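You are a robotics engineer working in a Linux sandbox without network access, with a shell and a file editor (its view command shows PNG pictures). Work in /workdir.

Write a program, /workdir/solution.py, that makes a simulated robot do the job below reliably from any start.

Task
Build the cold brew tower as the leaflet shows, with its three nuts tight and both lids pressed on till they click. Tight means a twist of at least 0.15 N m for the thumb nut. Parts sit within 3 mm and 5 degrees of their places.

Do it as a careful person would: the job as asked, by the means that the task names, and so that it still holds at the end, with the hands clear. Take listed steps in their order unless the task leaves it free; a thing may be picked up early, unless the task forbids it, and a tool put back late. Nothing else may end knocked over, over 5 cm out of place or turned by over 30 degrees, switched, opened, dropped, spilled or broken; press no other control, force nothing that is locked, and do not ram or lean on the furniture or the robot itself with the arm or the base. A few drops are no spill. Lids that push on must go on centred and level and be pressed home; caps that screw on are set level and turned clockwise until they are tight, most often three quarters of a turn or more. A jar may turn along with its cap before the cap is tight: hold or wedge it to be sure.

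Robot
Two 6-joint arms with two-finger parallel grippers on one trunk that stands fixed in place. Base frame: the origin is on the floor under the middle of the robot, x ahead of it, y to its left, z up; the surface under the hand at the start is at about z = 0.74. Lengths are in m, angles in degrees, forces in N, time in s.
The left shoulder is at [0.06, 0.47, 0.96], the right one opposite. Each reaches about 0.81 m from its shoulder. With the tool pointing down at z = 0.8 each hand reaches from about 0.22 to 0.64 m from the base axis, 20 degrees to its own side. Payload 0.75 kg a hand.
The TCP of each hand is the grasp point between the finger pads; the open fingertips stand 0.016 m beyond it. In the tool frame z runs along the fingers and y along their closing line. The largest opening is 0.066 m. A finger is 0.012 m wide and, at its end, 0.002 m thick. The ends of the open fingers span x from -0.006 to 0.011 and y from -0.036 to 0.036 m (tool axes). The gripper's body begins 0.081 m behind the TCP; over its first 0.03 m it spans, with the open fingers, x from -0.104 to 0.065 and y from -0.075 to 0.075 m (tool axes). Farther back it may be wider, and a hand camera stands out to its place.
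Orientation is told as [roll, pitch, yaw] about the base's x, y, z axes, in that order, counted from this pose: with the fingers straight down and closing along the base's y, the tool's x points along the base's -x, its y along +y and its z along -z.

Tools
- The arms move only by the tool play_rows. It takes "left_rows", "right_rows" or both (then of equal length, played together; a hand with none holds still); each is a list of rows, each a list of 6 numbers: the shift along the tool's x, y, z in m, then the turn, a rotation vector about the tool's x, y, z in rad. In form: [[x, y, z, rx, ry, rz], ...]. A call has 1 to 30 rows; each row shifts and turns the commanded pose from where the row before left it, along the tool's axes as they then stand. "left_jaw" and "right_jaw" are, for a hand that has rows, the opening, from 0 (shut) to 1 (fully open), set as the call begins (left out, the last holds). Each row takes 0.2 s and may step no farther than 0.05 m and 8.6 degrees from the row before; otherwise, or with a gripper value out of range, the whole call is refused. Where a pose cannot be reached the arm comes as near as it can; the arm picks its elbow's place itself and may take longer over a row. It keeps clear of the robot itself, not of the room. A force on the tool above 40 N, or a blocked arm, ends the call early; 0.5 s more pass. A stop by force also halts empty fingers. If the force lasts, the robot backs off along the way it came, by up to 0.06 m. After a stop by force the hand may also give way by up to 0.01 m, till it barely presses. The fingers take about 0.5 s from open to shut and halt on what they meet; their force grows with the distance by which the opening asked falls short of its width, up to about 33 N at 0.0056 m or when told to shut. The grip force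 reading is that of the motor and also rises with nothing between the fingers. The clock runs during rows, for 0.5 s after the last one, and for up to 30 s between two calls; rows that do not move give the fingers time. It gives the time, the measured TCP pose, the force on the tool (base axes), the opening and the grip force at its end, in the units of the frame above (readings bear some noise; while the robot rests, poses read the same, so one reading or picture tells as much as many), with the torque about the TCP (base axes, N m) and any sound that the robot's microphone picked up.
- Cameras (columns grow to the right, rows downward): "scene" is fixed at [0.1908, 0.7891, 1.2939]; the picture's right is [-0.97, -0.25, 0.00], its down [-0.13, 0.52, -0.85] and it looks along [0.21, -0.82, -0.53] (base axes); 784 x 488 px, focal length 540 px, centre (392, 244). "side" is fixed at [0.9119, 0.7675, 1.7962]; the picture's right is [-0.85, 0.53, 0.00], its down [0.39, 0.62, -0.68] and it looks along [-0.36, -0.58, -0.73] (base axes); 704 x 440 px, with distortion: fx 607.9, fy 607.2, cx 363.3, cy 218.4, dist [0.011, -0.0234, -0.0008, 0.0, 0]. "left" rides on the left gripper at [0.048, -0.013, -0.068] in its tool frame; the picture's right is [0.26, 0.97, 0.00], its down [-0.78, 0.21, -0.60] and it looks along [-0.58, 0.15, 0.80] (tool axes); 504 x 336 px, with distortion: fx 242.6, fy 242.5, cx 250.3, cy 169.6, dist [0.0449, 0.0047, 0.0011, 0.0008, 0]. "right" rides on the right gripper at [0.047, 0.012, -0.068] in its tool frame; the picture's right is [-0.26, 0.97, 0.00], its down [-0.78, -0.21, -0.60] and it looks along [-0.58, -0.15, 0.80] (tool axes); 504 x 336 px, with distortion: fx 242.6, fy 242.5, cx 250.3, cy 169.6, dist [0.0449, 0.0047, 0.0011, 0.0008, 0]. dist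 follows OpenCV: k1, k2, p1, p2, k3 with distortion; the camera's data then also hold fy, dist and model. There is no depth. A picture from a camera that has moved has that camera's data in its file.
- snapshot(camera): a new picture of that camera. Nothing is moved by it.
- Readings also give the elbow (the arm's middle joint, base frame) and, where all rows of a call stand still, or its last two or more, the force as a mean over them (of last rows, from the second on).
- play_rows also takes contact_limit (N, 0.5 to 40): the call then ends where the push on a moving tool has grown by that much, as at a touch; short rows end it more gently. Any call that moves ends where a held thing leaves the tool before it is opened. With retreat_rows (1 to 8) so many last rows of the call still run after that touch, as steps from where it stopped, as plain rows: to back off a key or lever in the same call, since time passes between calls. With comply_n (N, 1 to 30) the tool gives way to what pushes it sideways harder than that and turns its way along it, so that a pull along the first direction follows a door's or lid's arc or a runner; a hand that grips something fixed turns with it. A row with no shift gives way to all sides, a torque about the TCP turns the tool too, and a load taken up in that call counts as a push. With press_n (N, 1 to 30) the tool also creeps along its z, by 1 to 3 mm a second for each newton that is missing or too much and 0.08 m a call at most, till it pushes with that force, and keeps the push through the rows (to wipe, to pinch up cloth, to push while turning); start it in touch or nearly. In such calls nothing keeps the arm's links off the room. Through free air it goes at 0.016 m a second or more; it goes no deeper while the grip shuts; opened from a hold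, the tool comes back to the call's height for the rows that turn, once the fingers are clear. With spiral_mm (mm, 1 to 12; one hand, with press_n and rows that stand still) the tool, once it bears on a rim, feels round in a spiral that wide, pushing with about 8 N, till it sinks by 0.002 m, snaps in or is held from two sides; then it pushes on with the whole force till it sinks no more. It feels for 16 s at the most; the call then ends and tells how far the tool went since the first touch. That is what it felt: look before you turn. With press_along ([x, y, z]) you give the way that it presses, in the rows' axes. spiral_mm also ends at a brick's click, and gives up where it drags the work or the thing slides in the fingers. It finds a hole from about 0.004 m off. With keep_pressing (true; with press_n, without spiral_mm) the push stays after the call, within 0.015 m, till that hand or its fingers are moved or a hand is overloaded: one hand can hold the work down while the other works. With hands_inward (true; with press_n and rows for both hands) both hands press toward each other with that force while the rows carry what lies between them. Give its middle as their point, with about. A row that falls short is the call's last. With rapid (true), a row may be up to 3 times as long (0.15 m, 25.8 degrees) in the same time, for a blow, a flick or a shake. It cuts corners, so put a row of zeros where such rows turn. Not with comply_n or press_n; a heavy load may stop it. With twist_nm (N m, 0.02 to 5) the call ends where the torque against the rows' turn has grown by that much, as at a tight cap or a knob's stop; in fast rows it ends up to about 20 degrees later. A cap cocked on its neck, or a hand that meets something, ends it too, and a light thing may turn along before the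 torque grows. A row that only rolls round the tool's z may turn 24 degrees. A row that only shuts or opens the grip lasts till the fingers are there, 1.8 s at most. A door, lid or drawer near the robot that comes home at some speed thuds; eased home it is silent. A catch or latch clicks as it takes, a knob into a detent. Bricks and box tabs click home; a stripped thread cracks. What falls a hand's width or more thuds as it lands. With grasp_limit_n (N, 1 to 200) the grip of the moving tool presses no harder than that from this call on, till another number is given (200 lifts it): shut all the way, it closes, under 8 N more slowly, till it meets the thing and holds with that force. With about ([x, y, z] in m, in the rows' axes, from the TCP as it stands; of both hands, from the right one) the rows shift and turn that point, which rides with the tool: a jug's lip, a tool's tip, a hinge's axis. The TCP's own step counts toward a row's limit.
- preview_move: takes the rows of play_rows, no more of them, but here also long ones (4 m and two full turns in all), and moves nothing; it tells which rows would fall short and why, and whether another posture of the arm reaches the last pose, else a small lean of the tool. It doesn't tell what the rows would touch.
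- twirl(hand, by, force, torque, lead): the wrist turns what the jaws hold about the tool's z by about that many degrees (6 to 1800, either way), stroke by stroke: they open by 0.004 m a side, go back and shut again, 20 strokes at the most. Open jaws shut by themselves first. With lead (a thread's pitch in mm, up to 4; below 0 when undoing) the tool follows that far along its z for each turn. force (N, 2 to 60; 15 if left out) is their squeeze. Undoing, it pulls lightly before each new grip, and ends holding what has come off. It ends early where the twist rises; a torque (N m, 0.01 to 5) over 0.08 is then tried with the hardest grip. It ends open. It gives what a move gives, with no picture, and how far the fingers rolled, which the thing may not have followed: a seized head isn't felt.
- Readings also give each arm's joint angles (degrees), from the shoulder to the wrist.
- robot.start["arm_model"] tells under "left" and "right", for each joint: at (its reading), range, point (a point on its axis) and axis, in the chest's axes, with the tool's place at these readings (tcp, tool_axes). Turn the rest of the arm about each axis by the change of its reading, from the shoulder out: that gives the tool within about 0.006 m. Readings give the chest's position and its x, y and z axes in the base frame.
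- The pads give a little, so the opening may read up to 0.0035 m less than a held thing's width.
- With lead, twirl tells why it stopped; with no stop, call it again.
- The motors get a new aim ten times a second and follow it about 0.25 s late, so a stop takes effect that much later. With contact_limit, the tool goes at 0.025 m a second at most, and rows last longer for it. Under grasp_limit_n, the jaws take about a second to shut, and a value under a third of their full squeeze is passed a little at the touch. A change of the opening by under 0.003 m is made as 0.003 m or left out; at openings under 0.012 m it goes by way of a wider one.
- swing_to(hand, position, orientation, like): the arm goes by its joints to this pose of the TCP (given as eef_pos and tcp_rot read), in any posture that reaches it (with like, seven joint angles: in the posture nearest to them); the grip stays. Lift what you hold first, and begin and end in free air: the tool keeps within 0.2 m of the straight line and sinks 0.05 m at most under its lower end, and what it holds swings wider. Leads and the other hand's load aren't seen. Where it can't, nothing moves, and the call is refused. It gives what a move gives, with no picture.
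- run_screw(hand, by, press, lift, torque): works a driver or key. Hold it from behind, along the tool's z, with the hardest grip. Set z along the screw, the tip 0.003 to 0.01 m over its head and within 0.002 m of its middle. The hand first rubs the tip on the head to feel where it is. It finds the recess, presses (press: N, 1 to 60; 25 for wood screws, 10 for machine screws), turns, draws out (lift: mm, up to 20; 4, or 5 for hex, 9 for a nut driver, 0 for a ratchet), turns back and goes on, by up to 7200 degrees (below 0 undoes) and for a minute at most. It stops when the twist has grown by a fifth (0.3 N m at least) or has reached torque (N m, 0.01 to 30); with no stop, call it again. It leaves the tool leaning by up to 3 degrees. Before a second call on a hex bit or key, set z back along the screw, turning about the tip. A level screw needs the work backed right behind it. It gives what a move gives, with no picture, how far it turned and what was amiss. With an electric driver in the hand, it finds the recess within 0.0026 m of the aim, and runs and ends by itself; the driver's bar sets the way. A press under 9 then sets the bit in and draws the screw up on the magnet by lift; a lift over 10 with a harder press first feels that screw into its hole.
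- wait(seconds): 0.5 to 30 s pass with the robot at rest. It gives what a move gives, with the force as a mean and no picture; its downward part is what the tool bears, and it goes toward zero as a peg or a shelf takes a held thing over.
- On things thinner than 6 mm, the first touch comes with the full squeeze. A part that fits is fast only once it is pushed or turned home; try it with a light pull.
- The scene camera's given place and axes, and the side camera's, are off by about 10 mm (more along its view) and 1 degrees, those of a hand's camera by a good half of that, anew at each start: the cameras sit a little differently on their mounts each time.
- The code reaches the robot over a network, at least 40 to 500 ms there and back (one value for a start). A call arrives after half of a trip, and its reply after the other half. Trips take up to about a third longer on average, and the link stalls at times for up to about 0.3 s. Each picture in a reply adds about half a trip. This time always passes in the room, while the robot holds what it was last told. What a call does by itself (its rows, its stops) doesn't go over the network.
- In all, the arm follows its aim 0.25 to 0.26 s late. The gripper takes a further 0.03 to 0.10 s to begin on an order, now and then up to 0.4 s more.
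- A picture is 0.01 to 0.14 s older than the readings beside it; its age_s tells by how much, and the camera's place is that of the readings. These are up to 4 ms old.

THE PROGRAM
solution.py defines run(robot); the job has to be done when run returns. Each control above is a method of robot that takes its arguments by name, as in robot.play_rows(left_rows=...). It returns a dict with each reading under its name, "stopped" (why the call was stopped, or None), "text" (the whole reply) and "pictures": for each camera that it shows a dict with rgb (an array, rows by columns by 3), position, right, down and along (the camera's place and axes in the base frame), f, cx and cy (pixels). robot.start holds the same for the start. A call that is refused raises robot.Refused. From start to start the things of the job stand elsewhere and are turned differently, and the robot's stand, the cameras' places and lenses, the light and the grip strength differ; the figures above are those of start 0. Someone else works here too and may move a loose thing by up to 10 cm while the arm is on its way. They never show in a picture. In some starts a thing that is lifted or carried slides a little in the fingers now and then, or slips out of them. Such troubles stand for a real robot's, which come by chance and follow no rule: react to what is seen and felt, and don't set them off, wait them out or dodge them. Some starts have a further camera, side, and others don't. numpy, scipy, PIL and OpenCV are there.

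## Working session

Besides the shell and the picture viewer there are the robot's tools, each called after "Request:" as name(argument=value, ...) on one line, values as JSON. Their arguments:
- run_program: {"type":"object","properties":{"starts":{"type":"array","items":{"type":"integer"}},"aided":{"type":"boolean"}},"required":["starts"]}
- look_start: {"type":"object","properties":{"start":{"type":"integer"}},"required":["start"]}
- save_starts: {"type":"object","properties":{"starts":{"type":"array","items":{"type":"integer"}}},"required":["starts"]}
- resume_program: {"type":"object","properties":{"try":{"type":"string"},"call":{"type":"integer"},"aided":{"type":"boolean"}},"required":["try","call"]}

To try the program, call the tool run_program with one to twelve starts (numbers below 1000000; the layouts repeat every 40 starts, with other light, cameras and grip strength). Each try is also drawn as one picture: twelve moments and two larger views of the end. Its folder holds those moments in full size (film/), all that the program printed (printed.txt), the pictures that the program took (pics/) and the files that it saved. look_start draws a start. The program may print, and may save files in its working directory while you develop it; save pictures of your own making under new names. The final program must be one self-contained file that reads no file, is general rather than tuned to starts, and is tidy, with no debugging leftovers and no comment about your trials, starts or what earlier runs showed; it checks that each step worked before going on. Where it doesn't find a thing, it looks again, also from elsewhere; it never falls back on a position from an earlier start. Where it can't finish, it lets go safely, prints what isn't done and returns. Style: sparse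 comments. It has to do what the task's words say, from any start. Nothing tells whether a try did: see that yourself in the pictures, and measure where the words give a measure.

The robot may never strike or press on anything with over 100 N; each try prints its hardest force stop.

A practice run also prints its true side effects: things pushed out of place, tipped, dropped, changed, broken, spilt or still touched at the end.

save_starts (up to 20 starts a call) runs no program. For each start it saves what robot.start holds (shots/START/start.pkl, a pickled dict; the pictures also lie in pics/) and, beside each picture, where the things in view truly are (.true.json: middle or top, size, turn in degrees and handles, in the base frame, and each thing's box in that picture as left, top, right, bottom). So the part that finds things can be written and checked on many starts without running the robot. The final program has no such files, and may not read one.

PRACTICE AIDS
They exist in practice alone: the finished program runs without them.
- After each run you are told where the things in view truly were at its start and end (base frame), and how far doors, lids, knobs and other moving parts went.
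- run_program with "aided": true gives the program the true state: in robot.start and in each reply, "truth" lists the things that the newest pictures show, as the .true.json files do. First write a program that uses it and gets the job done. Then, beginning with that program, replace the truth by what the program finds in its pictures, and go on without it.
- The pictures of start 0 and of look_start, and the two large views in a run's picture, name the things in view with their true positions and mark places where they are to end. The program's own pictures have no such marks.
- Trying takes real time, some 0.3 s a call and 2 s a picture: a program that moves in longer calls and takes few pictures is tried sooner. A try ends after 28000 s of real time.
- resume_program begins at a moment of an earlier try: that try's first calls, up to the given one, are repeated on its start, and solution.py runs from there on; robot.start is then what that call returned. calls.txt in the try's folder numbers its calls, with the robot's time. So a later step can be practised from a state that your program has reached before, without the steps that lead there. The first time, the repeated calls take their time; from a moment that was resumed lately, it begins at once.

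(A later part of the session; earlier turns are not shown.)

```bash
cd /workdir; cat src/c_arm.py; cat dev/harness.py; cat dev/full.py
```

```text
# ---------------------------------------------------------------- arms

SINGULAR = 7 * DEG
STIFFNESS = np.array([3.3, 3.3, 3.0, 1.95, 1.95, 1.0]) / DEG


def from_reading(position, angles):
    return frame(Rotation.from_euler("xyz", angles, degrees=True).as_matrix() @ DOWN, position)


def lag(hand, q):
    """How far gravity carries each joint past its order, and how far friction holds it back."""
    load = gravity_torque(hand, q)
    sag = load * [0, 0.143, 0.15, 1.3, 0.5, 0] + [0, 0.25, 0, 0, 0, 0]
    band = np.abs(load) * [0, 0.0925, 0, 0, 0, 0] + [0.24, 0.05, 0.48, 0.1, 0.15, 0.5]
    return sag * DEG, band * DEG


class Arm:
    """One arm, moved in terms of its true joint angles."""

    def __init__(self, robot, hand):
        self.robot, self.hand = robot, hand
        self.partner = self.load = self.grip = self.aimed = self.way_out = None
        self.offset, self.push, self.bias = np.zeros((3, 6))
        self.fingers, self.white = np.zeros(3), np.ones(3)
        self.in_step, self.ahead, self.snags = False, [], []
        self.heard = ""
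        self.read(robot.start)
        self.lens = robot.start["pictures"][hand]
        self.mount = self.nominal_mount = inverse(self.pose) @ camera_pose(self.lens)

    @property
    def q(self):
        return self.reading + self.offset

    @property
    def pose(self):
        return forward(self.hand, self.q)

    @property
    def twist(self):
        return -self.torque @ self.pose[:3, 2]

    def body(self, fine, width=None, load=True):
        *arm, hand = link_points(self.hand, round((self.width if width is None else width) / MM), fine)
        held = [carry(self.load.seat, self.load.shape.skin)] if load and self.load else []
        return [*arm, np.vstack([hand + self.fingers, *held])]

    def read(self, reply):
        q = np.radians(np.delete(reply[self.hand + "_joint angles"], 2)) * SENSE[self.hand]
        told, model = from_reading(reply[self.hand + "_eef_pos"], reply[self.hand + "_tcp_rot"]), forward(self.hand, q)
        miss = np.r_[told[:3, 3] - model[:3, 3], to_rotvec(told[:3, :3] @ model[:3, :3].T)]
        weight = np.repeat([10.0, 1.0], 3)
        j = jacobian(self.hand, q) * weight[:, None]
        self.reading = q + np.linalg.solve(j.T @ j + np.eye(6), j.T @ (miss * weight))
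        self.width = reply[self.hand + "_grip_width"]
        self.force, self.torque = (np.array(reply[f"{self.hand}_wrist_{kind}"]) for kind in ("force", "torque"))

    def take(self, reply, both=False):
        self.read(reply)
        self.partner.read(reply)
        self.heard += str(reply.get("heard") or "")
        amiss = reply.get("stopped") or next((key for key in reply if "out of reach" in key), None)
        for arm in (self, self.partner)[:1 + both] if amiss else ():
            arm.aimed = forward(arm.hand, arm.reading - lag(arm.hand, arm.q)[0])
            arm.in_step, arm.push = False, np.zeros(6)
        for arm in (self, self.partner):
            if arm.load and (arm.width < max(arm.grip.width - 7 * MM, 0.7 * MM) or arm is self and "left the tool" in str(amiss)):
                say('DROPPED', arm.load.name, arm.load.place * 1000, arm.width, amiss)  #D
                amiss = f"the {arm.load.name} has slipped from the fingers"
                arm.load.astray = True
                arm.unload(frame(None, [*arm.load.place[:2], TABLE]))
        if amiss:
            raise Halted(str(amiss))

    def unload(self, pose):
        self.load.holder, self.load.seat, self.load = None, pose, None

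    def orders(self, path):
        """Orders that bring the joints along a path in spite of sag and friction."""
        sag, band = lag(self.hand, path)
        at, orders = self.q, []
        for q, down, drag in zip(path, sag, band):
            moving = np.abs(q - at) > 0.045 * DEG
            self.push = np.where(moving, np.sign(q - at) * drag, self.push)
            at = np.where(moving, q, at)
            orders.append(at - self.offset - down + self.push + self.bias)
        return np.array(orders)

    def swing(self, q):
        order = self.orders(np.array([q]))[0]
        pose = forward(self.hand, order)
        angles = Rotation.from_matrix(pose[:3, :3] @ DOWN.T).as_euler("xyz", degrees=True)
        like = np.insert(np.degrees(order) * SENSE[self.hand], 2, 0)
        try:
            reply = self.robot.swing_to(hand=self.hand, position=pose[:3, 3].tolist(), orientation=angles.tolist(),
                                        like=like.tolist())
        except self.robot.Refused as refusal:
            raise NoWay(refusal)
        self.aimed, self.in_step = pose, True
        self.take(reply)

    def rows(self, orders):
        """Orders as rows, which the robot takes to four decimals."""
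        rows = []
        for goal in forward(self.hand, orders):
            distance, angle = apart(self.aimed, goal)
            for pose in blend(self.aimed, goal, 1 + int(max(distance / 0.048, angle / (8.4 * DEG)))):
                step = inverse(self.aimed) @ pose
                rows.append(np.r_[step[:3, 3], to_rotvec(step[:3, :3])].round(4))
                self.aimed = twisted(self.aimed, rows[-1])
        return np.array(rows)

    def send(self, orders, partners=None, rest=2, **options):
        """Plays orders, perhaps with the other arm's, and then rests for some rows."""
        rows = {arm.hand + "_rows": arm.rows(own) for arm, own in ((self, orders), (self.partner, partners)) if own is not None}
        count = max(map(len, rows.values())) + rest
        for part in np.array_split(np.arange(count), 1 + (count - 1) // 30):
            chunks = {key: np.pad(own, ((0, count), (0, 0)))[part].tolist() for key, own in rows.items()}
            self.take(self.robot.play_rows(**chunks, **options), len(rows) > 1)

    def follow(self, path, speed=0.18, **options):
        """Goes through a dense path of joint angles, easing in and out."""
        path = np.vstack([self.q, path])
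        poses = forward(self.hand, path)
        distance, angle = apart(poses[:-1], poses[1:])
        effort = np.maximum(np.maximum(distance, 0.27 * angle), 0.2 * np.abs(np.diff(path, axis=0)).max(1))
        rows = np.r_[0, np.cumsum(effort / (0.2 * speed) + 1e-9)]
        count = int(rows[-1] + (2.5 if speed > 0.05 else 1))
        pace = np.minimum(np.minimum(np.arange(count) + 1, count - np.arange(count)), 3 if speed > 0.05 else 1)
        marks = np.cumsum(pace) / pace.sum() * rows[-1]
        self.send(self.orders(np.column_stack([np.interp(marks, rows, angles) for angles in path.T])), **options)

    def go(self, goal, speed=0.18):
        """Straight in the joints; the stretch where the wrist is straight is left to swing_to."""
        self.bias = np.zeros(6)
        if not self.in_step:
            with contextlib.suppress(NoWay):
                self.swing(self.q)
        start = self.q
        if start[4] * goal[4] < 0 or min(abs(start[4]), abs(goal[4])) < SINGULAR:
            line = np.linspace(start, goal, 100)
            inside = np.flatnonzero(np.abs(line[:, 4]) < SINGULAR)
            if inside[0] > 10:
                self.follow(line[:inside[0]], speed)
            if inside[-1] > 85:
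                return self.swing(goal)
            self.swing(line[inside[-1]])
        self.follow(np.linspace(self.q, goal, 30), speed)

    def line(self, goal, speed=0.08, **options):
        """The tool goes straight to a pose."""
        distance, angle = apart(self.pose, goal)
        path = trace(self.hand, blend(self.pose, goal, 1 + int(max(distance / 0.005, angle / (2 * DEG)))), self.q)
        if path is None or leeway(path) < -2 * DEG:
            raise Trouble(f"out of the {self.hand} arm's reach")
        self.follow(path, speed, **options)

    def settle(self, goal, within, tries, points=(0, 0, 0)):
        """Small moves till some points that ride with the tool are where the goal has them."""
        q = joints(self.hand, goal, self.q)
        if q is None:
            raise Trouble(f"out of the {self.hand} arm's reach")
        for _ in range(tries):
            if norm((carry(self.pose, points) - carry(goal, points)) * [1, 1, 0.4]).max() < within:
                return
            self.push = np.zeros(6)
            self.send(self.orders(np.array([q])), rest=1)
            self.bias = np.clip(self.bias + 0.3 * (q - self.q), -0.4 * DEG, 0.4 * DEG)

    def bear(self, pose, point, force):
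        """Gives each joint the lead with which a point of the tool, held up at this pose, pushes straight down."""
        q = joints(self.hand, pose, self.q)
        lead = jacobian(self.hand, q, carry(pose, point))[:3].T @ (-force * UP) / STIFFNESS
        self.send(np.array([q - self.offset - lag(self.hand, q)[0] + lead]))

    def jaws(self, width, force=200.0):
        jaw = float(np.clip(width / FULLY_OPEN, 0, 1))
        self.take(self.robot.play_rows(**{self.hand + "_rows": [[0.0] * 6], self.hand + "_jaw": jaw},
                                       grasp_limit_n=force))

    def open_wide(self):
        if self.width < 0.06 and not self.load:
            self.jaws(FULLY_OPEN)

    def wait(self, seconds):
        self.take(self.robot.wait(seconds=seconds))

    def look(self):
        picture = self.robot.snapshot(camera=self.hand)["pictures"][self.hand]
        reading = joints(self.hand, camera_pose(picture) @ inverse(self.nominal_mount), self.reading)
        if reading is not None and np.abs(reading - self.reading).max() < 4 * DEG:
            self.reading = reading
        return View(self, picture)

    def glimpse(self, q):
        """The view that the camera would have at these joint angles."""
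        view = View(self, self.lens)
        view.readings[self.hand] = q - self.offset
        view.locate()
        return view


# ================================================================ DEV HARNESS (not in the final program)
import sys as _sys, types as _types, pickle as _pickle, time as _time, traceback as _tb, os as _os
np.set_printoptions(precision=2, suppress=True, linewidth=200)
_mod = _sys.modules.setdefault('sol', _types.ModuleType('sol'))
def _register():
    for _k, _v in list(globals().items()):
        if isinstance(_v, type) and _v.__module__ in (globals().get('__name__'), 'builtins', 'sol') and _k[0] != '_' and _v.__name__ == _k:
            try: _v.__module__ = 'sol'; setattr(_mod, _k, _v)
            except TypeError: pass
class Rec:
    def __init__(s, robot):
        s.r = robot; s.start = robot.start; s.Refused = getattr(robot, 'Refused', Exception); s.n = 0; s.log = []; s.t = robot.start.get('time', 0); s.truth = robot.start.get('truth')
    def __getattr__(s, name):
        if name.startswith('__'): raise AttributeError(name)
        f = getattr(s.r, name)
        def call(**kw):
            s.n += 1
            try: o = f(**kw)
            except Exception as e:
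                say('REFUSED', name, repr(e)[:300]); raise
            s.t = o.get('time', s.t)
            if 'truth' in o: s.truth = o['truth']
            s.log.append((s.n, name, kw, {k: v for k, v in o.items() if k not in ('pictures', 'text')}))
            odd = {k: v for k, v in o.items() if v is not None and name != 'snapshot' and k not in ('text', 'time', 'pictures', 'truth', 'taken', 'taken ', 'chest position', 'chest axes', 'stops so far', 'truth') and not k.startswith(('left_', 'right_')) and 'joints allow' not in k}
            if odd: say('ODD', name, str(odd)[:260])
            return o
        return call
    def __reduce__(s): return (type(None), ())
MAX_TROUBLE, MAX_REAL, T0 = 8, 11000, _time.time()
REC = None; LINES = []; KEEP = []
def say(*a):
    LINES.append(f"[{REC.n if REC else 0} {REC.t if REC else 0:.0f} {_time.time() - T0:.0f}] " + ' '.join(str(x) for x in a))
    if REC and a and str(a[0]) == 'TROUBLE' and sum(' TROUBLE ' in l for l in LINES) > MAX_TROUBLE or REC and _time.time() - T0 > MAX_REAL and str(a[0]) != 'real' and not str(a[0]).startswith('Traceback'): raise KeyboardInterrupt('dev cap')
    if not REC: print(LINES[-1])
    elif len(LINES) % 10 == 0: open('say.txt', 'w').write('\n'.join(LINES) + '\n')
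def save(name, obj):
    _register(); _pickle.dump(obj, open(name + '.pkl', 'wb'))
def harnessed(fn):
    def run(robot):
        global REC
        REC = Rec(robot); t = _time.time()
        try: fn(REC)
        except BaseException: say(_tb.format_exc()); print(_tb.format_exc()[-300:])
        finally:
            say('real', round(_time.time() - t), 'cpu', round(_time.process_time()))
            open('say.txt', 'w').write('\n'.join(LINES) + '\n'); save('calls', REC.log); save('keep', KEEP); print(LINES[-1])
    return run
def keep(tag, views, things, b):
    if not things or not views: return
    KEEP.append((len(LINES), tag, [(v.arm.hand, _png(v), v.pose, v.tools, v.widths) for v in views],
                 [(t.name, t.seat, t.holder and t.holder.hand, t.shape if t.name == 'tower' else None) for t in things],
                 [(t.name, t.seat, t.holder and t.holder.hand) for t in b.things if t not in things], REC and REC.truth))
def restore(robot, path, n=0):
    _register()
    b = _pickle.load(open(path, 'rb')); robot.n = getattr(b, 'call_no', n)
    for a in b.arms: a.robot = robot; a.__dict__.setdefault('way_out', None); a.__dict__.setdefault('snags', [])
    for t in b.things: t.shape = SHAPES[t.name]; t.__dict__.setdefault('covers', set()); t.__dict__.setdefault('home', None)
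    return b
def checkpoint(b, name):
    b.call_no = REC.n; say('CHECKPOINT', name); save('cp_' + name, b)
    open('say.txt', 'w').write('\n'.join(LINES) + '\n')
def dump_stock(b, views, spots):
    for v in views: v.__dict__.pop('tones', None)
    if b.built: save(f'stock{REC.n}', (b, views, spots, REC.truth))
def start_no(): return int(_os.getcwd().split('start')[-1])
def _png(v):
    if not hasattr(v, 'png'): v.png = cv2.imencode('.jpg', v.rgb, [cv2.IMWRITE_JPEG_QUALITY, 97, cv2.IMWRITE_JPEG_SAMPLING_FACTOR, cv2.IMWRITE_JPEG_SAMPLING_FACTOR_444])[1]
    return v.png
run = harnessed(run)
```

```bash
cd /workdir; cat src/e_parts.py src/g_find.py src/i_grips.py
```

```text
# ---------------------------------------------------------------- parts

class Shape:
    """Upright rings (x, y, inner radius, outer radius, low, high), and the edges by which they are seen.

    rims are circles (x, y, radius, height), walls are cylinders (x, y, radius, low, high) seen by their outline."""

    def __init__(self, rings, rims, walls, opaque):
        self.rings, self.rims = np.reshape(rings, (-1, 6)), np.reshape(rims, (-1, 4))
        self.walls, self.opaque = np.reshape(walls, (-1, 5)), np.reshape(opaque, (-1, 6))
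        self.radius, self.height = self.rings[:, [3, 5]].max(0, initial=0)
        self.glass = not len(self.opaque)

    def __add__(self, other):
        return Shape(*(np.vstack(pair) for pair in zip(self.lists(), other.lists())))

    def lists(self):
        return self.rings, self.rims, self.walls, self.opaque

    def at(self, place):
        x, y, z = place
        return Shape(*(rows + by for rows, by in zip(self.lists(), (
            [x, y, 0, 0, z, z], [x, y, 0, z], [x, y, 0, z, z], [x, y, 0, 0, z, z]))))

    def skin(self):
        return np.array([[x, y, z] + r * heading(a) for x, y, _, r, low, high in self.rings
                         for z in spaced(low, high, 0.012) for a in spaced(0, 2 * np.pi, min(1.6, 0.011 / r))[1:]])


def turned(rings, rims, opaque=None):
    """A round shape, from rings (inner, outer, low, high) and rims (radius, height) in mm; glass has no opaque rings."""
    rings, rims, opaque = (np.pad(np.reshape(rows, (-1, size)) * MM, ((0, 0), (2, 0)))
                           for rows, size in ((rings, 4), (rims, 2), (rings if opaque is None else opaque, 4)))
    return Shape(rings, rims, rings[rings[:, 5] - rings[:, 4] > 4.5 * MM][:, [0, 1, 3, 4, 5]], opaque)


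POSTS = np.array([0.055 * heading(k * 120 * DEG) for k in range(3)])
ROD = turned([(0, 3, 20, 235)], [(2.3, 235)])
PLATE = turned([(0, 75, 4, 16), (30.3, 75, 16, 20)], [(75, 4.3), (75, 20), (30.3, 20), (30.3, 16.5)])
BOARD = turned([(16.7, 68, 0, 8)], [(67.9, 0.2), (67.9, 8), (16.7, 0.3), (16.9, 7.5)],
               [(16.7, 68, 0, 7), (16.7, 48, 7, 8), (62, 68, 7, 8)])
HOLE = turned([], [(3.6, 7), (4.6, 8)], [(4.6, 7, 7, 8)])
SHAPES = {
    "base": sum(map(ROD.at, POSTS), PLATE),
    "shelf": sum(map(HOLE.at, POSTS), BOARD),
    "sleeve": turned([(3.5, 9, 0, 95)], [(8.9, 0.5), (8.8, 95), (4.7, 95)]),
    "nut": turned([(0, 7.8, 0, 4.7), (0, 12.3, 4.7, 13.7), (0, 10.3, 13.7, 17.1)], [(7.8, 0.2), (12.3, 4.8), (12.3, 13.7), (10.3, 17.1)]),
    "coaster": turned([(0, 29, 0, 9.5), (26, 29, 9.5, 13)], [(28.9, 0.5), (28.9, 13), (26, 13), (25.8, 9.7)]),
    "beaker": turned([(0, 25, 0, 3), (23, 25, 3, 60)], [(24.2, 60), (25.1, 40.5), (25.1, 30.3), (25.1, 20), (23.5, 3.5)], []),
    "brown lid": turned([(7.8, 23.2, 0, 10), (7.8, 25.9, 10, 16)], [(23.2, 2.6), (25.9, 10), (25.8, 16), (7.8, 16)]),
    "cup": turned([(0, 15.4, 0, 21), (21, 23, 21, 64)], [(22.4, 64), (22.9, 56), (22.9, 50.2), (22.5, 21.5), (15, 1)], []),
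    "filter": turned([(0, 18.5, 0, 4), (0, 2.1, 4, 50), (0, 6.3, 50, 62)], [(18.5, 4.2), (6.3, 49.8), (6.3, 61.3)]),
    "tank": turned([(0, 15.5, 0, 16), (27, 29.1, 16, 72)], [(28, 72), (29, 58), (29, 54), (29, 50), (29, 46), (28, 16.5)], []),
    "pale lid": turned([(3.2, 27.2, 0, 10), (3.2, 29.9, 10, 16)], [(27.2, 2.6), (29.9, 10), (29.8, 16), (3.2, 16)]),
    "needle": turned([(0, 2.5, 0, 76), (0, 8, 76, 89)], [(8.1, 76), (8, 89)])}
# How far a part may lean when it has fallen over, in degrees, and how high its foot then lies, in mm.
FALLEN = {"beaker": [(90, 25)], "cup": [(90, 23), (68, 14.3)], "tank": [(90, 29), (47, 11.5)], "sleeve": [(90, 9)],
          "nut": [(90, 12.3), (46, 5.6)], "filter": [(102, 18.3)], "needle": [(87, 3.5)]}
YELLOW = {"shelf": 0.45, "sleeve": 0.34, "nut": 0.7, "coaster": 0.33}


def lean(pose):
    return np.arccos(np.clip(pose[2, 2], -1, 1))


def lying(name, angle, kind=0):
    """The pose of a fallen part whose middle is over the origin and whose top points towards an angle."""
    slant, foot = np.multiply(FALLEN[name][kind], [DEG, MM])
    return frame(turn(2, angle) @ turn(1, slant), foot * UP - heading(angle) * np.sin(slant) * SHAPES[name].height / 2)


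class Thing:
    """A part, or a stand-in that covers some parts; its seat is its pose in the room, or in the tool that holds it."""

    def __init__(self, name, seat, shape=None, covers=()):
        self.name, self.seat, self.shape, self.covers = name, seat, shape or SHAPES[name], set(covers)
        self.holder, self.astray, self.home = None, False, None

    @property
    def pose(self):
        return self.holder.pose @ self.seat if self.holder else self.seat

    @property
    def place(self):
        return self.pose[:3, 3]

    @property
    def middle(self):
        return carry(self.pose, self.shape.height / 2 * UP)

    @property
    def fallen(self):
        return lean(self.pose) > 38 * DEG

    @property
    def outside(self):
        return carry(self.pose, self.shape.skin)

    @property
    def top(self):
        return self.outside[:, 2].max()

    def seen_in(self, view):
        return view.tools[self.holder.hand] @ self.seat if self.holder else self.seat

    def rings(self):
        """Upright rings that cover it, even where it leans."""
        if self.astray:
            return np.array([[*self.place[:2], 0, 0.1 + self.shape.radius, 0, TRAY + self.shape.height]])
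        x, y, inner, outer, low, high = self.shape.rings.T
        ends = [carry(self.pose, np.column_stack([x, y, z])) for z in (low, high)]
        lean = norm(self.pose[:2, 2])
        sway, rise = lean * (high - low) / 2, lean * outer
        return np.column_stack([(ends[0] + ends[1])[:, :2] / 2, np.where(inner > 0, inner - sway, -1), outer + sway,
                                np.minimum(*ends)[:, 2] - rise, np.maximum(*ends)[:, 2] + rise])


# ---------------------------------------------------------------- finding parts

# Rims to look for, as radius and height above the table; a painted circle on the part; and its hue. Lengths in mm.
MARKS = {"base": ([(75, 20)], (42, 20), (0.14, -0.48)),
         "shelf": ([(67.9, 23), (16.9, 23)], (35, 8), (0.14, -0.48)),
         "sleeve": ([(8.8, 100), (4.7, 100)], (7, 95), (0.24, -0.36)),
         "nut": ([(12.3, 17), (10.3, 20)], (7, 17.1), (0.22, -0.82)),
         "coaster": ([(29.2, 17), (26.4, 17)], (15, 10), (0.23, -0.3)),
         "brown lid": ([(25.8, 20), (7.8, 20)], (17, 16), (0.35, -0.4)),
         "pale lid": ([(29.8, 20), (3.2, 20)], (17, 16), (0.07, -0.33)),
         "needle": ([(8, 92), (11, 29)], (4, 89), (0.78, 0)),
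         "filter": ([(18.5, 7), (6.3, 63)], (12, 4), (-0.03, 0.05)),
         "beaker": ([(24.2, 63), (25.1, 43), (25.1, 33), (25.1, 23)], (25, 30), (-0.1, -0.04)),
         "cup": ([(22.4, 67), (22.9, 57), (22.5, 23)], (23, 53), (0.13, -0.2)),
         "tank": ([(28, 76), (29, 57), (29, 52), (28, 20)], (29, 56), (-0.22, 0.12))}
ON_TABLE = np.array([3 * MM, 3 * MM, 2.5 * MM, 0, 0, 0])
ASKEW = np.array([MM, MM, 3 * MM, 5 * DEG, 5 * DEG, 0])
CELL = 1.5 * MM


def circle(radius, count):
    return np.array([radius * heading(k * 2 * np.pi / count) for k in range(count)])


def white_of(views):
    pixels = np.vstack([view.rgb[::4, ::4].reshape(-1, 3) for view in views]).astype(float)
    return np.median(pixels[pixels.sum(1) >= np.percentile(pixels.sum(1), 88)], 0)


def colours_at(points, views, things, own=None):
    """Per view and point: brightness and hue (red and blue against green), all as logarithms; nan where hidden."""
    logs = np.array([np.log((view.sample(view.rgb, view.project(points)) + 1.0) / view.arm.white) for view in views])
    logs[~np.array([in_sight(view, points, things, own) for view in views])] = np.nan
    return np.dstack([logs[..., 1], logs[..., ::2] - logs[..., 1:2]])


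def unexplained(view, things):
    """The part of a picture that shows neither a hand nor a known thing."""
    pixels = np.dstack(np.meshgrid(*(np.arange(2, size, 4) for size in view.rgb.shape[1::-1])))
    rays = np.pad(view.straightened(pixels), ((0, 0), (0, 1)), constant_values=1)
    mask = np.uint8(~behind_hands(view, carry(view.pose, 0.3 * rays))).reshape(pixels.shape[:2])
    for thing in things:
        for x, y, _, radius, low, high in thing.shape.rings:
            corners = view.project(carry(thing.seen_in(view), np.vstack([circle(radius, 12) + [x, y, z] for z in (low, high)])))
            if np.ptp(corners, axis=0).max() < 400:
                cv2.fillConvexPoly(mask, cv2.convexHull(np.int32(corners / 4)), 0)
    return cv2.resize(cv2.erode(mask, np.ones((3, 3)), borderValue=0), view.rgb.shape[1::-1]).astype(np.float32)


def level_edges(masks, grid):
    """The edges that the views agree on in a level plane, as complex numbers with twice their direction."""
    total, weights = 0, 3
    for view, mask in masks.items():
        pixels, rays = view.project(grid), view.eye - grid
        weight = view.sample(mask, pixels) * (np.maximum(rays[..., 2], 0) / norm(rays) ** 2) ** 2
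        image = view.sample(view.tones, pixels)
        edge = ((cv2.Sobel(image, -1, 1, 0, scale=1 / 8) + 1j * cv2.Sobel(image, -1, 0, 1, scale=1 / 8)) ** 2).sum(2)
        contrast = np.sqrt(np.abs(edge)) + 1e-6
        total, weights = total + weight * edge / (contrast * (contrast + 8)), weights + weight
    return total / weights


def roundness(edges, radius, width):
    steps = np.arange(-int(radius / CELL) - 4, int(radius / CELL) + 5)
    offset = np.add.outer(1j * steps, steps) * CELL
    weight = np.exp(-0.5 * ((np.abs(offset) - radius) / width) ** 2)
    kernel = weight * np.exp(2j * np.angle(offset)) / weight.sum()
    return cv2.filter2D(edges.real, -1, kernel.real) + cv2.filter2D(edges.imag, -1, kernel.imag)


def nearest_views(thing, views, count=6):
    outside = carry(thing.pose, thing.shape.skin[::3])
    worth = [in_sight(view, outside, []).mean() / norm(view.eye - thing.place) for view in views]
    return [views[i] for i in np.argsort(worth)[::-1][:count] if worth[i] > 0]


def turn_onto_posts(thing, views):
    """Turns the base or a shelf so that its rods or small holes lie where its face is most unlike itself."""
    face = (thing.shape.rings[thing.shape.rings[:, 3] > 0.05, 5].max() + 0.3 * MM) * UP
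    colours = colours_at(carry(thing.seat, circle(0.055, 180) + face), views, [])
    unlike = np.minimum(norm(colours - np.nanmedian(colours.reshape(-1, 3), 0)), 0.6).reshape(-1, 60)
    profile = ndimage.gaussian_filter1d(np.nansum(unlike, 0) / (np.isfinite(unlike).sum(0) + 1), 1, mode="wrap")
    thing.seat = thing.seat @ frame(turn(2, 2 * DEG * profile.argmax()))


def likeness(thing, views, things, spread=ON_TABLE):
    """Fits a thing to the views; tells how well its edges and hue agree with them: about 1 if they do."""
    views = nearest_views(thing, views)
    if not views:
        return 0.0
    share, count = fit(thing, views, things, spread)
    _, (radius, z), hue = MARKS[thing.name]
    probes, skin = circle(radius * MM, 16) + z * MM * UP, thing.shape.skin
    if thing.fallen:
        probes = np.vstack([probes, skin[np.abs(skin[:, 2] - z * MM) < 0.013]])
    colours = colours_at(carry(thing.pose, probes), views, [thing, *things], thing)
    if np.isnan(colours).all() or count < 25:
        return 0.0
    seen = np.nanmedian(colours.reshape(-1, 3), 0)[1:]
    hue = np.multiply(hue, np.clip(seen @ hue / np.dot(hue, hue), 1, 4 if thing.name in ("cup", "tank") else 1))
    off = norm(seen - hue) / (0.15 + 0.2 * norm(hue))
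    if thing.name == "beaker" or thing.name == "filter" and thing.fallen:
        off = min(off, 0.8)  # these take on the colours round them
    return share / (0.42 if thing.shape.glass else 0.72) / (1 + off**2 / 2)


def overlap(one, two):
    """The share of the least distance between two parts on the table by which these are nearer."""
    return 1 - norm((one.middle - two.middle)[:2]) / (one.shape.radius + two.shape.radius - 6 * MM)


def peaks_of(score, count, size):
    peaks = np.argwhere(score == ndimage.maximum_filter(score, size))
    return map(tuple, peaks[np.argsort(-score[tuple(peaks.T)])][:count])


def standing_seats(name, edges_at, grid, count):
    width = (1.6 if SHAPES[name].glass else 1.05) * MM
    score = sum(roundness(edges_at(z), radius * MM, width) for radius, z in MARKS[name][0])
    return [frame(None, grid[peak] + {"base": 0, "shelf": 15}.get(name, 3) * MM * UP) for peak in peaks_of(score, count, 15)]


def fallen_seats(name, kind, edges_at, grid, count):
    """Where edges run across a fallen part's axis at both its ends, and along it at both its sides."""
    shape, grid, pad = SHAPES[name], grid[::2, ::2], 45
    arcs = np.radians([140, 160, 180, 200, 220] + [-30, 0, 30] * shape.glass)
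    rims = sorted((z * UP + radius * heading(angle) for _, _, radius, z in shape.rims for angle in arcs), key=lambda p: p[2])
    groups = [(1, half) for half in np.array_split(rims, 2)] + [
        (-1, [[0, side * radius, z] for _, _, radius, low, high in shape.walls for z in spaced(low, high, 0.006)]) for side in (-1, 1)]
    padded = functools.cache(lambda z: np.pad(ndimage.gaussian_filter(edges_at(z), 0.8).astype(np.complex64), pad))

    def support(sign, points, angle):
        points = carry(lying(name, angle, kind), points)
        cells, levels = pad + np.rint(points[:, :2] / CELL).astype(int), 3 + 3 * np.rint(points[:, 2] / 3 / MM)
        total = sum(padded(z)[row::2, column::2][:len(grid), :grid.shape[1]] for (column, row), z in zip(cells, levels))
        return np.clip(0.015 + sign * (total * np.exp(-2j * angle)).real / len(points), 0, 0.25)

    angles = np.radians(range(0, 360, 6))
    scores = np.array([np.prod([support(*group, angle) for group in groups], 0) for angle in angles])
    return [shifted(lying(name, angles[peak[0]], kind), grid[peak[1:]] + 3 * MM * UP)
            for peak in peaks_of(scores, count, (25, 9, 9))]


def find(names, views, known, low, high, level=TABLE + 3 * MM, askew=False, fallen=False):
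    """Those of the named parts that the views show between two corners at a level, besides the known ones."""
    grid = np.dstack(np.meshgrid(*(np.arange(a, b, CELL) for a, b in zip(low, high)), [level - 3 * MM]))
    found = []
    for glass in (False, True):
        wanted = [name for name in names if SHAPES[name].glass == glass]
        masks = {view: unexplained(view, known + found) for view in views if wanted}
        edges_at = functools.cache(lambda z: level_edges(masks, grid + z * MM * UP))
        guesses = []
        for name in dict.fromkeys(wanted):
            count = wanted.count(name) + (6 if glass else 4)
            seats = standing_seats(name, edges_at, grid, count)
            if fallen and name == "nut":
                seats += [seat @ frame(DOWN, SHAPES[name].height * UP) for seat in seats]
            for kind in range(len(FALLEN.get(name, ())) * fallen):
                seats += fallen_seats(name, kind, edges_at, grid, 3 * count)
            for seat in seats:
                thing = Thing(name, seat)
                if name in ("base", "shelf") and nearest_views(thing, views):
                    turn_onto_posts(thing, nearest_views(thing, views))
                spread = ON_TABLE + [0, 0, 0, 0, 0, 3 * DEG * (name in ("base", "shelf"))]
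                odd = askew or thing.fallen
                if odd:
                    likeness(thing, views, known + found, spread + ASKEW)
                guesses.append((likeness(thing, views, known + found, spread + odd * ASKEW / 3) - 0.15 * odd, thing))
        say('guesses', [(round(s, 2), t.name, (t.middle * 1000).round().tolist(), round(np.degrees(lean(t.pose))), round(np.degrees(bearing(t.pose[:, 2])))) for s, t in sorted(guesses, key=lambda guess: -guess[0])[:4]]) if fallen and guesses else 0  #D
        for score, thing in sorted(guesses, key=lambda guess: -guess[0]):
            if score > 0.55 and thing.name in wanted and all(overlap(thing, other) < 0.8 * askew for other in known + found):
                wanted.remove(thing.name)
                found.append(thing)
    return found


# ---------------------------------------------------------------- choosing grips

PAD = np.array([2.5, 0, 10]) * MM
Grip = collections.namedtuple("Grip", "aside height width opening force tilts worth", defaults=[0] * 7)
Way = collections.namedtuple("Way", "mark tool path short", defaults=[0.0])


def grips(aside, height, width, opening, force, tilts, worth=1.0):
    """Ways to hold a part: where the pads' middle lies from its axis and above its foot, and the jaws' widths, in mm."""
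    return [Grip(side * MM, height * MM, width * MM, opening * MM, force, np.radians(tilts), worth) for side in {aside, -aside}]


GRIPS = {"coaster": grips(0, 12, 58.4, 66, 12, range(30, 56, 5)),
         "beaker": (grips(0, 46, 50.5, 64, 12, range(70, 81, 5)) + grips(0, 52, 50.5, 64, 12, (70, 80), 0.8)
                    + grips(23.5, 58.5, 4, 16, 15, (40, 45, 50), 0.55) + grips(23.5, 60.5, 4, 16, 15, (55, 60), 0.45)),
         "brown lid": grips(15.5, 18, 21, 29, 20, range(9, 14)) + grips(0, 15, 51.8, 66, 15, (20, 35, 50)),
         "cup": (grips(0, 48, 46, 60, 12, range(65, 81, 5)) + grips(0, 57, 46, 60, 12, (60, 70, 80), 0.8)
                 + grips(21.5, 62.5, 4, 16, 15, (40, 45, 50), 0.55) + grips(21.5, 64.5, 4, 16, 15, (55, 60), 0.45)),
         "filter": grips(0, 57, 12.6, 30, 15, range(20, 71, 10)),
         "sleeve": grips(0, 74, 18, 36, 20, range(35, 76, 10)) + grips(0, 84, 18, 36, 20, range(35, 76, 10), 0.8),
         "shelf": (grips(42, 1.5, 52, 66, 200, (5, 10, 15, 22, 28)) + grips(42, 4, 52, 66, 200, (3, 35), 0.75)
                   + grips(42, 8.5, 52, 66, 200, (5, 20, 35), 0.4)),
         "nut": grips(0, 10.2, 25, 42, 15, range(0, 51, 10)),
         "tank": grips(0, 54, 58, 66, 12, range(20, 66, 10)),
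         "pale lid": grips(0, 15, 59.8, 66, 20, range(15, 56, 10)),
         "needle": grips(0, 86, 16, 34, 15, range(20, 71, 10))}


def grips_for(thing):
    usual = GRIPS[thing.name]
    return usual + [usual[0]._replace(tilts=np.radians(range(45, 141, 10)), worth=0.7)] * int(thing.fallen)


def seat_in(arm, grip, tilt, pad=PAD):
    """The pose in the tool of a part that is held upright."""
    axes = aim(0.0, tilt)
    return inverse(frame(axes, [0, grip.aside, grip.height] - axes @ (pad + arm.fingers)))


def lowest(arm, tool, opening):
    return carry(tool, arm.body(True, opening, False)[-1])[:, 2].min()


def comfort(path):
    """About 1 for a path that stays well off the joints' ends, the stretched elbow and the straight wrist."""
    bent = np.abs(path[:, 4]).min() * (np.ptp(np.sign(path[:, 4])) == 0)
    return min(((path - LOWEST) / [10, 10, 18, 10, 10, 10]).min(), ((HIGHEST - path) / [10, 7, 10, 10, 10, 10]).min(),
               (bent - 8 * DEG) / 12) / DEG


def way_down(space, tool, rise, slide=0.0):
    """The tool's way straight down to a pose, or short of it where the load may slide the rest.

    Its mark is above 0 where it will do and about 1 where it is good."""
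    path = trace(space.hand, shifted(tool, spaced(rise, 0, 0.06)[:, None] * UP))
    if path is None or comfort(path) < 0 or abs(tool[2, 1]) > 0.27:
        return Way(-9.0, tool, None)
    ease, above, ways = min(comfort(path), 1.5), min(map(space.clearance, path[::-1][1:3]), default=1), []
    snags = sum(np.less(apart(tool, snag), [0.03, 35 * DEG]).all() for snag in space.snags)
    for short in np.arange(0, slide + MM, 0.012):
        room = min(above, space.clearance(joints(space.hand, shifted(tool, short * UP), path[-1]))) / (9 * MM)
        mark = min(ease, room, 1) * (1 + 0.1 * (ease + min(room, 2) - np.abs(path[:, 3]).max() / 2 - 4 * abs(tool[2, 1])))
        ways.append(Way(mark * 0.55**snags * (1 - short / 0.14), tool, path, short))
        if room >= min(ease, above / (9 * MM), 1):
            break
    return max(ways, key=lambda way: way.mark)


def best_way(space, pose, seat, rise, threefold=False, slide=0.0):
    """The best way down to a part that is to sit so in the tool, over the turns that leave the part the same."""
    def best(turns):
        ways = [way_down(space, tool, rise, slide) for tool in pose @ frame(turn(2, np.radians(turns))) @ inverse(seat)]
        return max(zip(ways, turns), key=lambda pair: pair[0].mark)

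    way, angle = best(range(0, 360, 120 if threefold else 6))
    return way if threefold or not -0.3 < way.mark < 1 else best(range(angle - 4, angle + 5))[0]


def aligned(tool, load, target):
    """The pose near the tool's in which it holds its load at the target."""
    spin = bearing((inverse(target) @ tool @ load.seat)[:, 0])
    return target @ frame(turn(2, spin - wrap(spin, 120 * DEG) * (load.name == "shelf"))) @ inverse(load.seat)


def in_hand(thing):
    """The twists by which a held thing may differ from what is known."""
    back = inverse(thing.seat)
    shifts, turns = back[:3, :3] * [1.5 * MM, MM, 1.5 * MM], back[:3, :3] * [1.2 * DEG, 3 * DEG, 1.2 * DEG]
    return np.block([[shifts, np.cross(carry(back, PAD), turns.T).T], [np.zeros((3, 3)), turns]])
```

```bash
cd /workdir; cat src/h_bench.py src/b_space.py
```

```text
# ---------------------------------------------------------------- the bench

LEAFLET_AHEAD = np.array([0.79, -0.08, 0.87]), unit(np.array([0.87, 0, -0.5]))
KIT = collections.Counter(list(SHAPES) + 5 * ["sleeve"] + ["shelf", "nut", "nut"])
FLOORS = {"base": 0.02, "shelf": 0.008}
UNSEEN = [(0.48, -0.02, 0, 0.27, 0, 0.985), (0.7, 0, 0, 0.75, 0, 0.85)]


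class Bench:
    """The arms, what is known of the things before them, and ways of looking."""

    def __init__(self, robot):
        self.arms = self.left, self.right = [Arm(robot, hand) for hand in SHOULDER]
        self.left.partner, self.right.partner = self.right, self.left
        self.leaflet, self.unseen = LEAFLET_AHEAD, UNSEEN
        self.things, self.built = [], []
        self.rng = np.random.default_rng(0)

    def space(self, arm, without=(), **options):
        rings = [ring for thing in self.things if not thing.holder and thing not in without for ring in thing.rings()]
        return Space(arm, self.unseen + rings, self.leaflet, **options)

    def known(self):
        return [thing for thing in self.things if not thing.astray]

    def travel(self, arm, q, speed=0.18):
        if q is None:
            raise Trouble(f"out of the {arm.hand} arm's reach")
        for corner in self.space(arm).route(arm.q, q)[1:]:
            arm.go(corner, speed)

    def park(self, arm):
        if np.abs(arm.q - PARKED[arm.hand]).max() > 3 * DEG:
            self.travel(arm, PARKED[arm.hand])

    def make_room(self, arm, path):
        """Keeps a path free for an arm; tells whether the other had to leave for it."""
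        body, other, arm.ahead = arm.body(True), self.space(arm).other, []
        crowded = min(other.query(np.vstack(posed(arm.hand, q, body)))[0].min() for q in path) < 0.008
        if crowded:
            say('making room')  #D
            self.park(arm.partner)
        arm.ahead = path
        return crowded

    def wake(self):
        for arm in self.arms:
            arm.swing(arm.q - [0, max(0.02, (1.06 - arm.pose[2, 3]) / 0.45), 0, 0, 0, 0])
        for arm in self.arms:
            self.park(arm)

    def calibrate(self):
        views = []
        for attempt in range(3):
            for arm in self.arms:
                for q in telling_poses(arm, self.space(arm), self.leaflet[0], 7 if attempt else 12, self.rng):
                    self.travel(arm, q)
                    views.append(arm.look())
                self.park(arm)
            try:
                self.leaflet = calibrate(self.arms, views, self.leaflet)
                break
            except Trouble:
                if attempt == 2:
                    raise
        for arm in self.arms:
            own = [view for view in views if view.arm is arm]
            arm.white, arm.fingers = white_of(own), finger_offset(own)

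    def survey(self, spots, count, earlier=()):
        """Pictures, from as many sides as may be, of places on the table."""
        known = [thing for thing in self.known() if thing.shape.height > 0.08]

        def gain(view):
            rays = view.eye - spots
            return np.minimum(in_sight(view, spots, known) * np.maximum(rays[:, 2], 0) ** 0.5 / norm(rays) ** 2.5 / 12, 1)

        pool = []
        for arm in self.arms:
            space = self.space(arm, other=False)
            for spot, (swing, slant, distance) in zip(self.rng.choice(spots, 30 * count), self.rng.uniform(
                    [-45, 5, 0.2], [45, 55, 0.45], (30 * count, 3))):
                azimuth = bearing(spot - SHOULDER[arm.hand]) + swing * DEG
                q = joints(arm.hand, sighting(arm, spot, azimuth, slant * DEG, distance, low=5 * DEG))
                if q is not None and leeway(q) > 4 * DEG and q[4] > 12 * DEG and space.clearance(q, False) > 0.03:
                    pool.append((arm, q, gain(arm.glimpse(q))))
        covered, chosen, views = sum(map(gain, earlier), np.zeros(len(spots))), [], list(earlier)
        while pool and len(chosen) < count:
            arm, q, more = pool.pop(int(np.argmin([np.exp(-covered - more).sum() for _, _, more in pool])))
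            covered += more
            chosen.append((arm, q))
            pool = [entry for entry in pool if entry[0] is not arm or np.abs(entry[1] - q).max() > 12 * DEG]
        for arm in self.arms:
            tour = [q for owner, q in chosen if owner is arm]
            if tour:
                self.park(arm.partner)
            while tour:
                self.travel(arm, tour.pop(int(np.argmin([np.abs(q - arm.q).max() for q in tour]))))
                views.append(arm.look())
        return views

    def take_stock(self, centre, reach, count, earlier=()):
        """Looks over the table round a point, for parts that have left their places and for those that are missing."""
        spots = np.array(list(itertools.product(np.arange(0.25, 0.8, 0.04), np.arange(-0.74, 0.66, 0.04), (0.76, 0.82))))
        beside = np.abs(spots[:, 1] - self.leaflet[0][1]) > 0.2
        spots = spots[(((spots - self.leaflet[0]) @ self.leaflet[1] < 0) | beside) & (norm(spots[:, :2] - centre[:2]) < reach)]
        views = self.survey(spots, count, earlier)
        doubtful = [thing for thing in self.things if thing.astray]
        sure = self.known()
        doubtful += [thing for thing in sure if thing not in self.built and norm(thing.place[:2] - centre[:2]) < reach
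                     and likeness(Thing(thing.name, thing.seat), views, set(sure) - {thing}) < 0.5]
        sure = [thing for thing in sure if thing not in doubtful]
        found, table = [], (spots.min(0)[:2] - 0.04, spots.max(0)[:2] + 0.04)

        def wanted():
            return list((KIT - collections.Counter(thing.name for thing in sure + found)).elements())

        found += find(wanted(), views, sure, *table, fallen=bool(doubtful))
        for board in self.built if doubtful else ():
            if board.name in FLOORS:
                level = board.place[2] + FLOORS[board.name]
                found += find(wanted(), views, [thing for thing in sure if abs(thing.place[2] - level) < 0.006],
                              board.place[:2] - 0.08, board.place[:2] + 0.08, level)
        for level in TRAY + np.array([0, -10, 10] if doubtful else [4, -7]) * MM:
            found += find([name for name in wanted() if not SHAPES[name].glass], views, sure + found, *table, level, bool(doubtful))
        say('stock', reach, 'doubt', [t.name for t in doubtful], 'wanted', wanted() if sure else '', 'found', [(t.name, (t.place * 1000).round().tolist()) for t in found] if sure else len(found))  #D
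        keep('stock', views[len(earlier):], found or self.things[:1], self); dump_stock(self, views, spots)  #D
        for new in found:
            old = min((thing for thing in doubtful if thing.name == new.name),
                      key=lambda thing: norm(thing.place - new.place), default=None)
            if old:
                doubtful.remove(old)
                old.seat, old.astray = new.seat, False
            else:
                self.things.append(new)
        return views

    def search(self, thing):
        """Finds a part that isn't where it was: first near that place, then all over the table."""
        thing.astray, views = True, []
        for reach, count in ((0.16, 7), (0.25, 8), (2.0, 16)):
            views = self.take_stock(thing.place, reach, count, views)
            if not thing.astray:
                return
        raise Trouble(f"the {thing.name} is nowhere to be seen")

    def missing(self):
        return KIT - collections.Counter(thing.name for thing in self.things)

    def prepare(self):
        """Finds the arms' errors, the parts and the bare mat."""
        views = []
        for count in (18, 10, 10, 10):
            if self.missing():
                views = self.take_stock(self.leaflet[0], 2.0, count, views)
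                self.built = [thing for thing in self.things if thing.name == "base"]
                self.unseen = UNSEEN[len(self.built):]
        if not self.built:
            raise Trouble("the base is nowhere to be seen")
        self.unseen = []
        self.map_mat(views)

    def map_mat(self, views):
        """For points on the table: how far the bare mat reaches round them."""
        base = self.built[0]
        grid = np.dstack(np.meshgrid(np.arange(0.18, 0.7, 0.005), np.arange(-0.4, 0.35, 0.005), [base.place[2]]))
        points = grid.reshape(-1, 3)
        colours = np.ma.median(np.ma.masked_invalid(colours_at(points, views, self.things)), 0)
        distance = norm(points - base.place)
        mat = np.ma.median(colours[(distance > 0.08) & (distance < 0.1)], 0)
        unlike = (norm(np.ma.filled((colours - mat) * [0.25, 1, 1], 0)) > 0.15) & (distance > 0.08)
        unlike = ndimage.binary_opening(unlike.reshape(grid.shape[:2]), np.ones((3, 3)))
        self.mat = points, ndimage.distance_transform_edt(np.pad(~unlike, 1))[1:-1, 1:-1].ravel() * 0.005

    def room_at(self, points, without):
        """How far points on the table are from all that stands about."""
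        rings = [ring for thing in self.things if thing not in without and not thing.holder for ring in thing.rings()]
        return gap_to_rings(points, np.array(rings) * [1, 1, 0, 1, 0, 1] - [0, 0, 1, 0, 0, 0])

    def free_spots(self, radius, without):
        points, bare = self.mat
        points = points[bare > radius]
        return points[self.room_at(points, without) > radius]


# ---------------------------------------------------------------- clearance

# Cross-sections (z, x from, x to, y from, y to) in mm, in the axes that the right tool has with the joints beyond at zero.
FINGER = [(16, -2, 8.5, 0, 2), (0, -8, 13, 0, 10), (-20, -17, 20, 1, 19), (-40, -25, 27, 2, 25),
          (-55, -30, 29, 3, 28), (-81, -21, 20, 3, 28)]
PALM = [[(-79, -32, 27, -75, 75), (-100, -32, 27, -75, 75), (-109, -30, 20, -75, 75)],
        [(-106, -40, 14, -17, 17), (-126, -40, 14, -17, 17), (-132, -40, 19, -19, 19)],
        [(-68, 55, 59, 4, 24), (-79, 44, 66, 4, 24), (-91, 48, 54, 4, 24)],
        [(-79, 20, 50, 8, 20), (-88, 20, 50, 8, 20)],
        [(-98, -110, -104, -23, 23), (-116, -121, -56, -23, 23), (-123, -123, -56, -23, 23), (-139, -92, -78, -23, 23)],
        [(-113, -70, -38, -16, 16), (-134, -70, -38, -16, 16)]]
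WRIST = [(-131, -36, 13, -16, 16), (-141, -36, 13, -29, 29), (-168, -36, 13, -29, 29), (-213, -13, 13, -29, 29)]
CUFF = [(-186, -19, 19, -25, 25), (-245, -21, 21, -25, 25), (-268, -33, 33, -33, 33)]
BEAM = [(-268, -22, 22, -48, 48), (-325, -22, 22, -48, 48), (-360, -20, 20, -20, 20), (-420, -20, 20, -20, 20),
        (-460, -28, 28, -52, 52), (-525, -28, 28, -52, 52)]
CHAIN = np.tri(4, 6, 2)
LEVER = np.array([0.75, 0.75, 0.55, 0.2, 0.22, 0.12])
PARKED = {"left": np.radians([12, -22, 105, 0, 85, 0]), "right": np.radians([-12, -22, 105, 0, 85, 0])}
FULLY_OPEN, UPPER_RADIUS, ROOMY, FAR = 0.066, 0.05, 0.022, 0.06


def pieces(hand, width):
    half = width / MM / 2
    fingers = [[(z, x0, x1, side * (half + y0), side * (half + y1)) for z, x0, x1, y0, y1 in FINGER] for side in (1, -1)]
    mirror = np.array([1, 1, 1, 1, 1] if hand == "right" else [1, 1, 1, -1, -1])
    return [np.array(piece) * mirror * MM for piece in fingers + PALM]


def spaced(a, b, step):
    return np.linspace(a, b, int(np.ceil(np.max(np.abs(np.subtract(b, a))) / step)) + 1)


def skin(sections, step):
    points = []
    levels = np.vstack([spaced(a, b, step)[1:] for a, b in zip(sections, sections[1:])])
    for i, (z, x0, x1, y0, y1) in enumerate([sections[0], *levels]):
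        x, y = np.meshgrid(spaced(x0, x1, step), spaced(y0, y1, step))
        outside = np.ones(x.shape, bool)
        outside[1:-1, 1:-1] = i in (0, len(levels))
        points.append(np.column_stack([x[outside], y[outside], np.full(outside.sum(), z)]))
    return np.vstack(points)


@functools.cache
def link_points(hand, width_mm, fine):
    """Points on the forearm, its rolling end, the wrist and the hand."""
    links = [skin(np.array(piece) * MM, step * MM if fine else 0.02) for piece, step in ((BEAM, 13), (CUFF, 9), (WRIST, 6))]
    return links + [np.vstack([skin(piece, 0.006 if fine else 0.02) for piece in pieces(hand, width_mm * MM)])]


@functools.cache
def hand_planes(hand, width_mm):
    return [ConvexHull(skin(piece, 1.0)).equations for piece in pieces(hand, width_mm * MM)]


def posed(hand, q, body):
    return [carry(link, points) for link, points in zip(forward(hand, q * CHAIN), body)]


def gap_to_rings(points, rings):
    """Distance from points to upright rings, each (x, y, inner radius, outer radius, low, high)."""
    x, y, z = np.moveaxis(points.astype(np.float32), -1, 0)[..., None]
    cx, cy, inner, outer, low, high = np.asarray(rings, np.float32).reshape(-1, 6).T
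    r = np.sqrt((x - cx) ** 2 + (y - cy) ** 2)
    aside, over = np.maximum(r - outer, inner - r), np.maximum(z - high, low - z)
    return np.where(np.minimum(aside, over) > 0, np.sqrt(aside**2 + over**2), np.maximum(aside, over)).min(-1, initial=1)


def gap_to_segment(points, a, b):
    t = np.clip((points - a) @ (b - a) / ((b - a) @ (b - a)), 0, 1)
    return norm(points - a - t[..., None] * (b - a))


class Space:
    """What one arm has to keep clear of, as things stand now."""

    def __init__(self, arm, rings, leaflet, width=None, load=True, other=True):
        self.hand, self.snags, self.leaflet, partner = arm.hand, arm.snags, leaflet, arm.partner
        self.rings = np.array([[*SHOULDER[h][:2], 0, 0.085, 0, 0.99] for h in SHOULDER] + list(rings))
        self.bodies = {fine: arm.body(fine, width, load) for fine in (True, False)}
        self.offset, self.bare = arm.offset, arm.body(False, width, False)
        self.other, self.other_as_read = (other and cKDTree(np.vstack(
            [points for q in (partner.q, *partner.ahead) for points in posed(partner.hand, q - offset, partner.body(True, None, load))]))
            for offset, load in ((0, True), (partner.offset, False)))
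        self.other_upper = links(partner.hand, partner.q)[1][[0, 2]]

    def gap(self, points, reach):
        """The least distance from the points to anything, if it is within reach."""
        x, y, z = points.T
        centre, normal = self.leaflet
        behind = np.maximum((centre - points) @ normal, np.maximum(z - 1.01, np.abs(y - centre[1]) - 0.24))
        gap = min(reach, z.min() - TABLE + 0.006, behind.min(), np.maximum(x - 0.19, z - 0.84).min(),
                  gap_to_segment(points, *self.other_upper).min() - UPPER_RADIUS)
        low, high = points.min(0), points.max(0)
        beside = norm(self.rings[:, :2] - np.clip(self.rings[:, :2], low[:2], high[:2])) - self.rings[:, 3]
        near = self.rings[np.maximum(beside, low[2] - self.rings[:, 5]) < max(gap, 0)]
        if len(near):
            gap = min(gap, gap_to_rings(points[z < near[:, 5].max() + FAR], near).min())
        if self.other and gap > 0:
            gap = min(gap, self.other.query(points, distance_upper_bound=gap)[0].min())
        return gap

    def clearance(self, q, fine=True):
        body = posed(self.hand, q, self.bodies[fine])
        gap = min(gap_to_segment(body[-1], *links(self.hand, q)[1][[0, 2]]).min() - 0.04, 0.03 if fine else FAR)
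        for points in body[::-1]:
            gap = self.gap(points, gap)
        if self.other and gap > 0:
            # The robot itself keeps its arms apart by their readings.
            points = np.vstack(posed(self.hand, q - self.offset, self.bare))
            gap = min(gap, self.other_as_read.query(points, distance_upper_bound=gap + 6 * MM)[0].min() - 6 * MM)
        return gap

    def free(self, a, b, margin):
        """Whether the joints can go straight from a to b; margin gives the clearance needed at each posture."""
        if any(self.clearance(q, False) < margin(q) for q in a + np.outer([0.5, 0.2, 0.8], b - a)):
            return False
        t = 0.0
        while t < 1:
            q = a + t * (b - a)
            gap = self.clearance(q, False) - 0.012
            if gap < margin(q):
                gap = self.clearance(q)
            if gap < margin(q):
                return False
            t += max(gap - margin(q) / 2, 0.008) / max(LEVER @ np.abs(b - a), 1e-6)
        return True

    def exits(self, root):
        """Postures a little up or back from one."""
        pose, back = forward(self.hand, root), -heading(root[0])
        ways = itertools.product((0.05, 0.12, 0.22), (UP, -pose[:3, 2], unit(UP + back), back))
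        postures = [joints(self.hand, shifted(pose, length * direction), root) for length, direction in ways]
        return [q for q in postures if q is not None and leeway(q) > 0]

    def route(self, start, goal, thorough=True):
        """Corners of a free path for the joints, both ends included; it may be tight only near tight ends."""
        ends = np.array([start, goal])
        margins = np.array([min(0.8 * gap, gap - MM) for gap in map(self.clearance, ends)])

        @functools.cache
        def free(a, b, growth):
            return self.free(np.array(a), np.array(b), lambda q: min(ROOMY, *(margins + growth * np.abs(q - ends) @ LEVER)))

        if free(tuple(start), tuple(goal), 0.06):
            return [start, goal]
        outs, ins = ([[tuple(end)]] + [[tuple(end), tuple(q)] for q in self.exits(end)] for end in ends)
        options = sorted(itertools.product(outs, [[], [tuple(PARKED[self.hand])]], ins), key=lambda option: (
            np.abs(np.diff(option[0] + option[1] + option[2][::-1], axis=0)).max(1) + 0.3).sum())
        for growth, (out, via, back) in itertools.product((0.06, 0.0)[:1 + thorough], options):
            middle = out[-1:] + via + back[-1:]
            if all(free(way[0], way[-1], 0.0) for way in (out, back)) and all(map(free, middle, middle[1:], [growth] * 2)):
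                return list(np.array(out + via + back[::-1]))
        trees = [[list(np.array(way)) for way in ways if free(way[0], way[-1], 0.0)] or [[end]]
                 for ways, end in zip((outs, ins), ends)]
        return self.wander(trees, lambda q: min(ROOMY, *margins), 900 * thorough)

    def wander(self, trees, margin, patience):
        rng = np.random.default_rng()
        for step in range(patience):
            mine, theirs = trees[step % 2], trees[1 - step % 2]
            wish = rng.uniform(LOWEST, HIGHEST) * [0.7, 0.7, 0.9, 0.6, 1, 0.7]
            branch = min(mine, key=lambda b: norm(b[-1] - wish))
            q = branch[-1] + (wish - branch[-1]) * min(1, rng.uniform(0.1, 0.8) / norm(wish - branch[-1]))
            if leeway(q) < 0 or not self.free(branch[-1], q, margin):
                continue
            mine.append(branch + [q])
            meeting = min(theirs, key=lambda b: norm(b[-1] - q))
            if self.free(q, meeting[-1], margin):
                path = (mine[-1] + meeting[::-1])[::-1 if step % 2 else 1]
                short = path[:1]
                while len(path) > 1:
                    path = path[next(i for i in range(len(path) - 1, 0, -1)
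                                     if i == 1 or self.free(path[0], path[i], margin)):]
                    short.append(path[0])
                return short
        raise NoWay(f"no free way for the {self.hand} arm")
```

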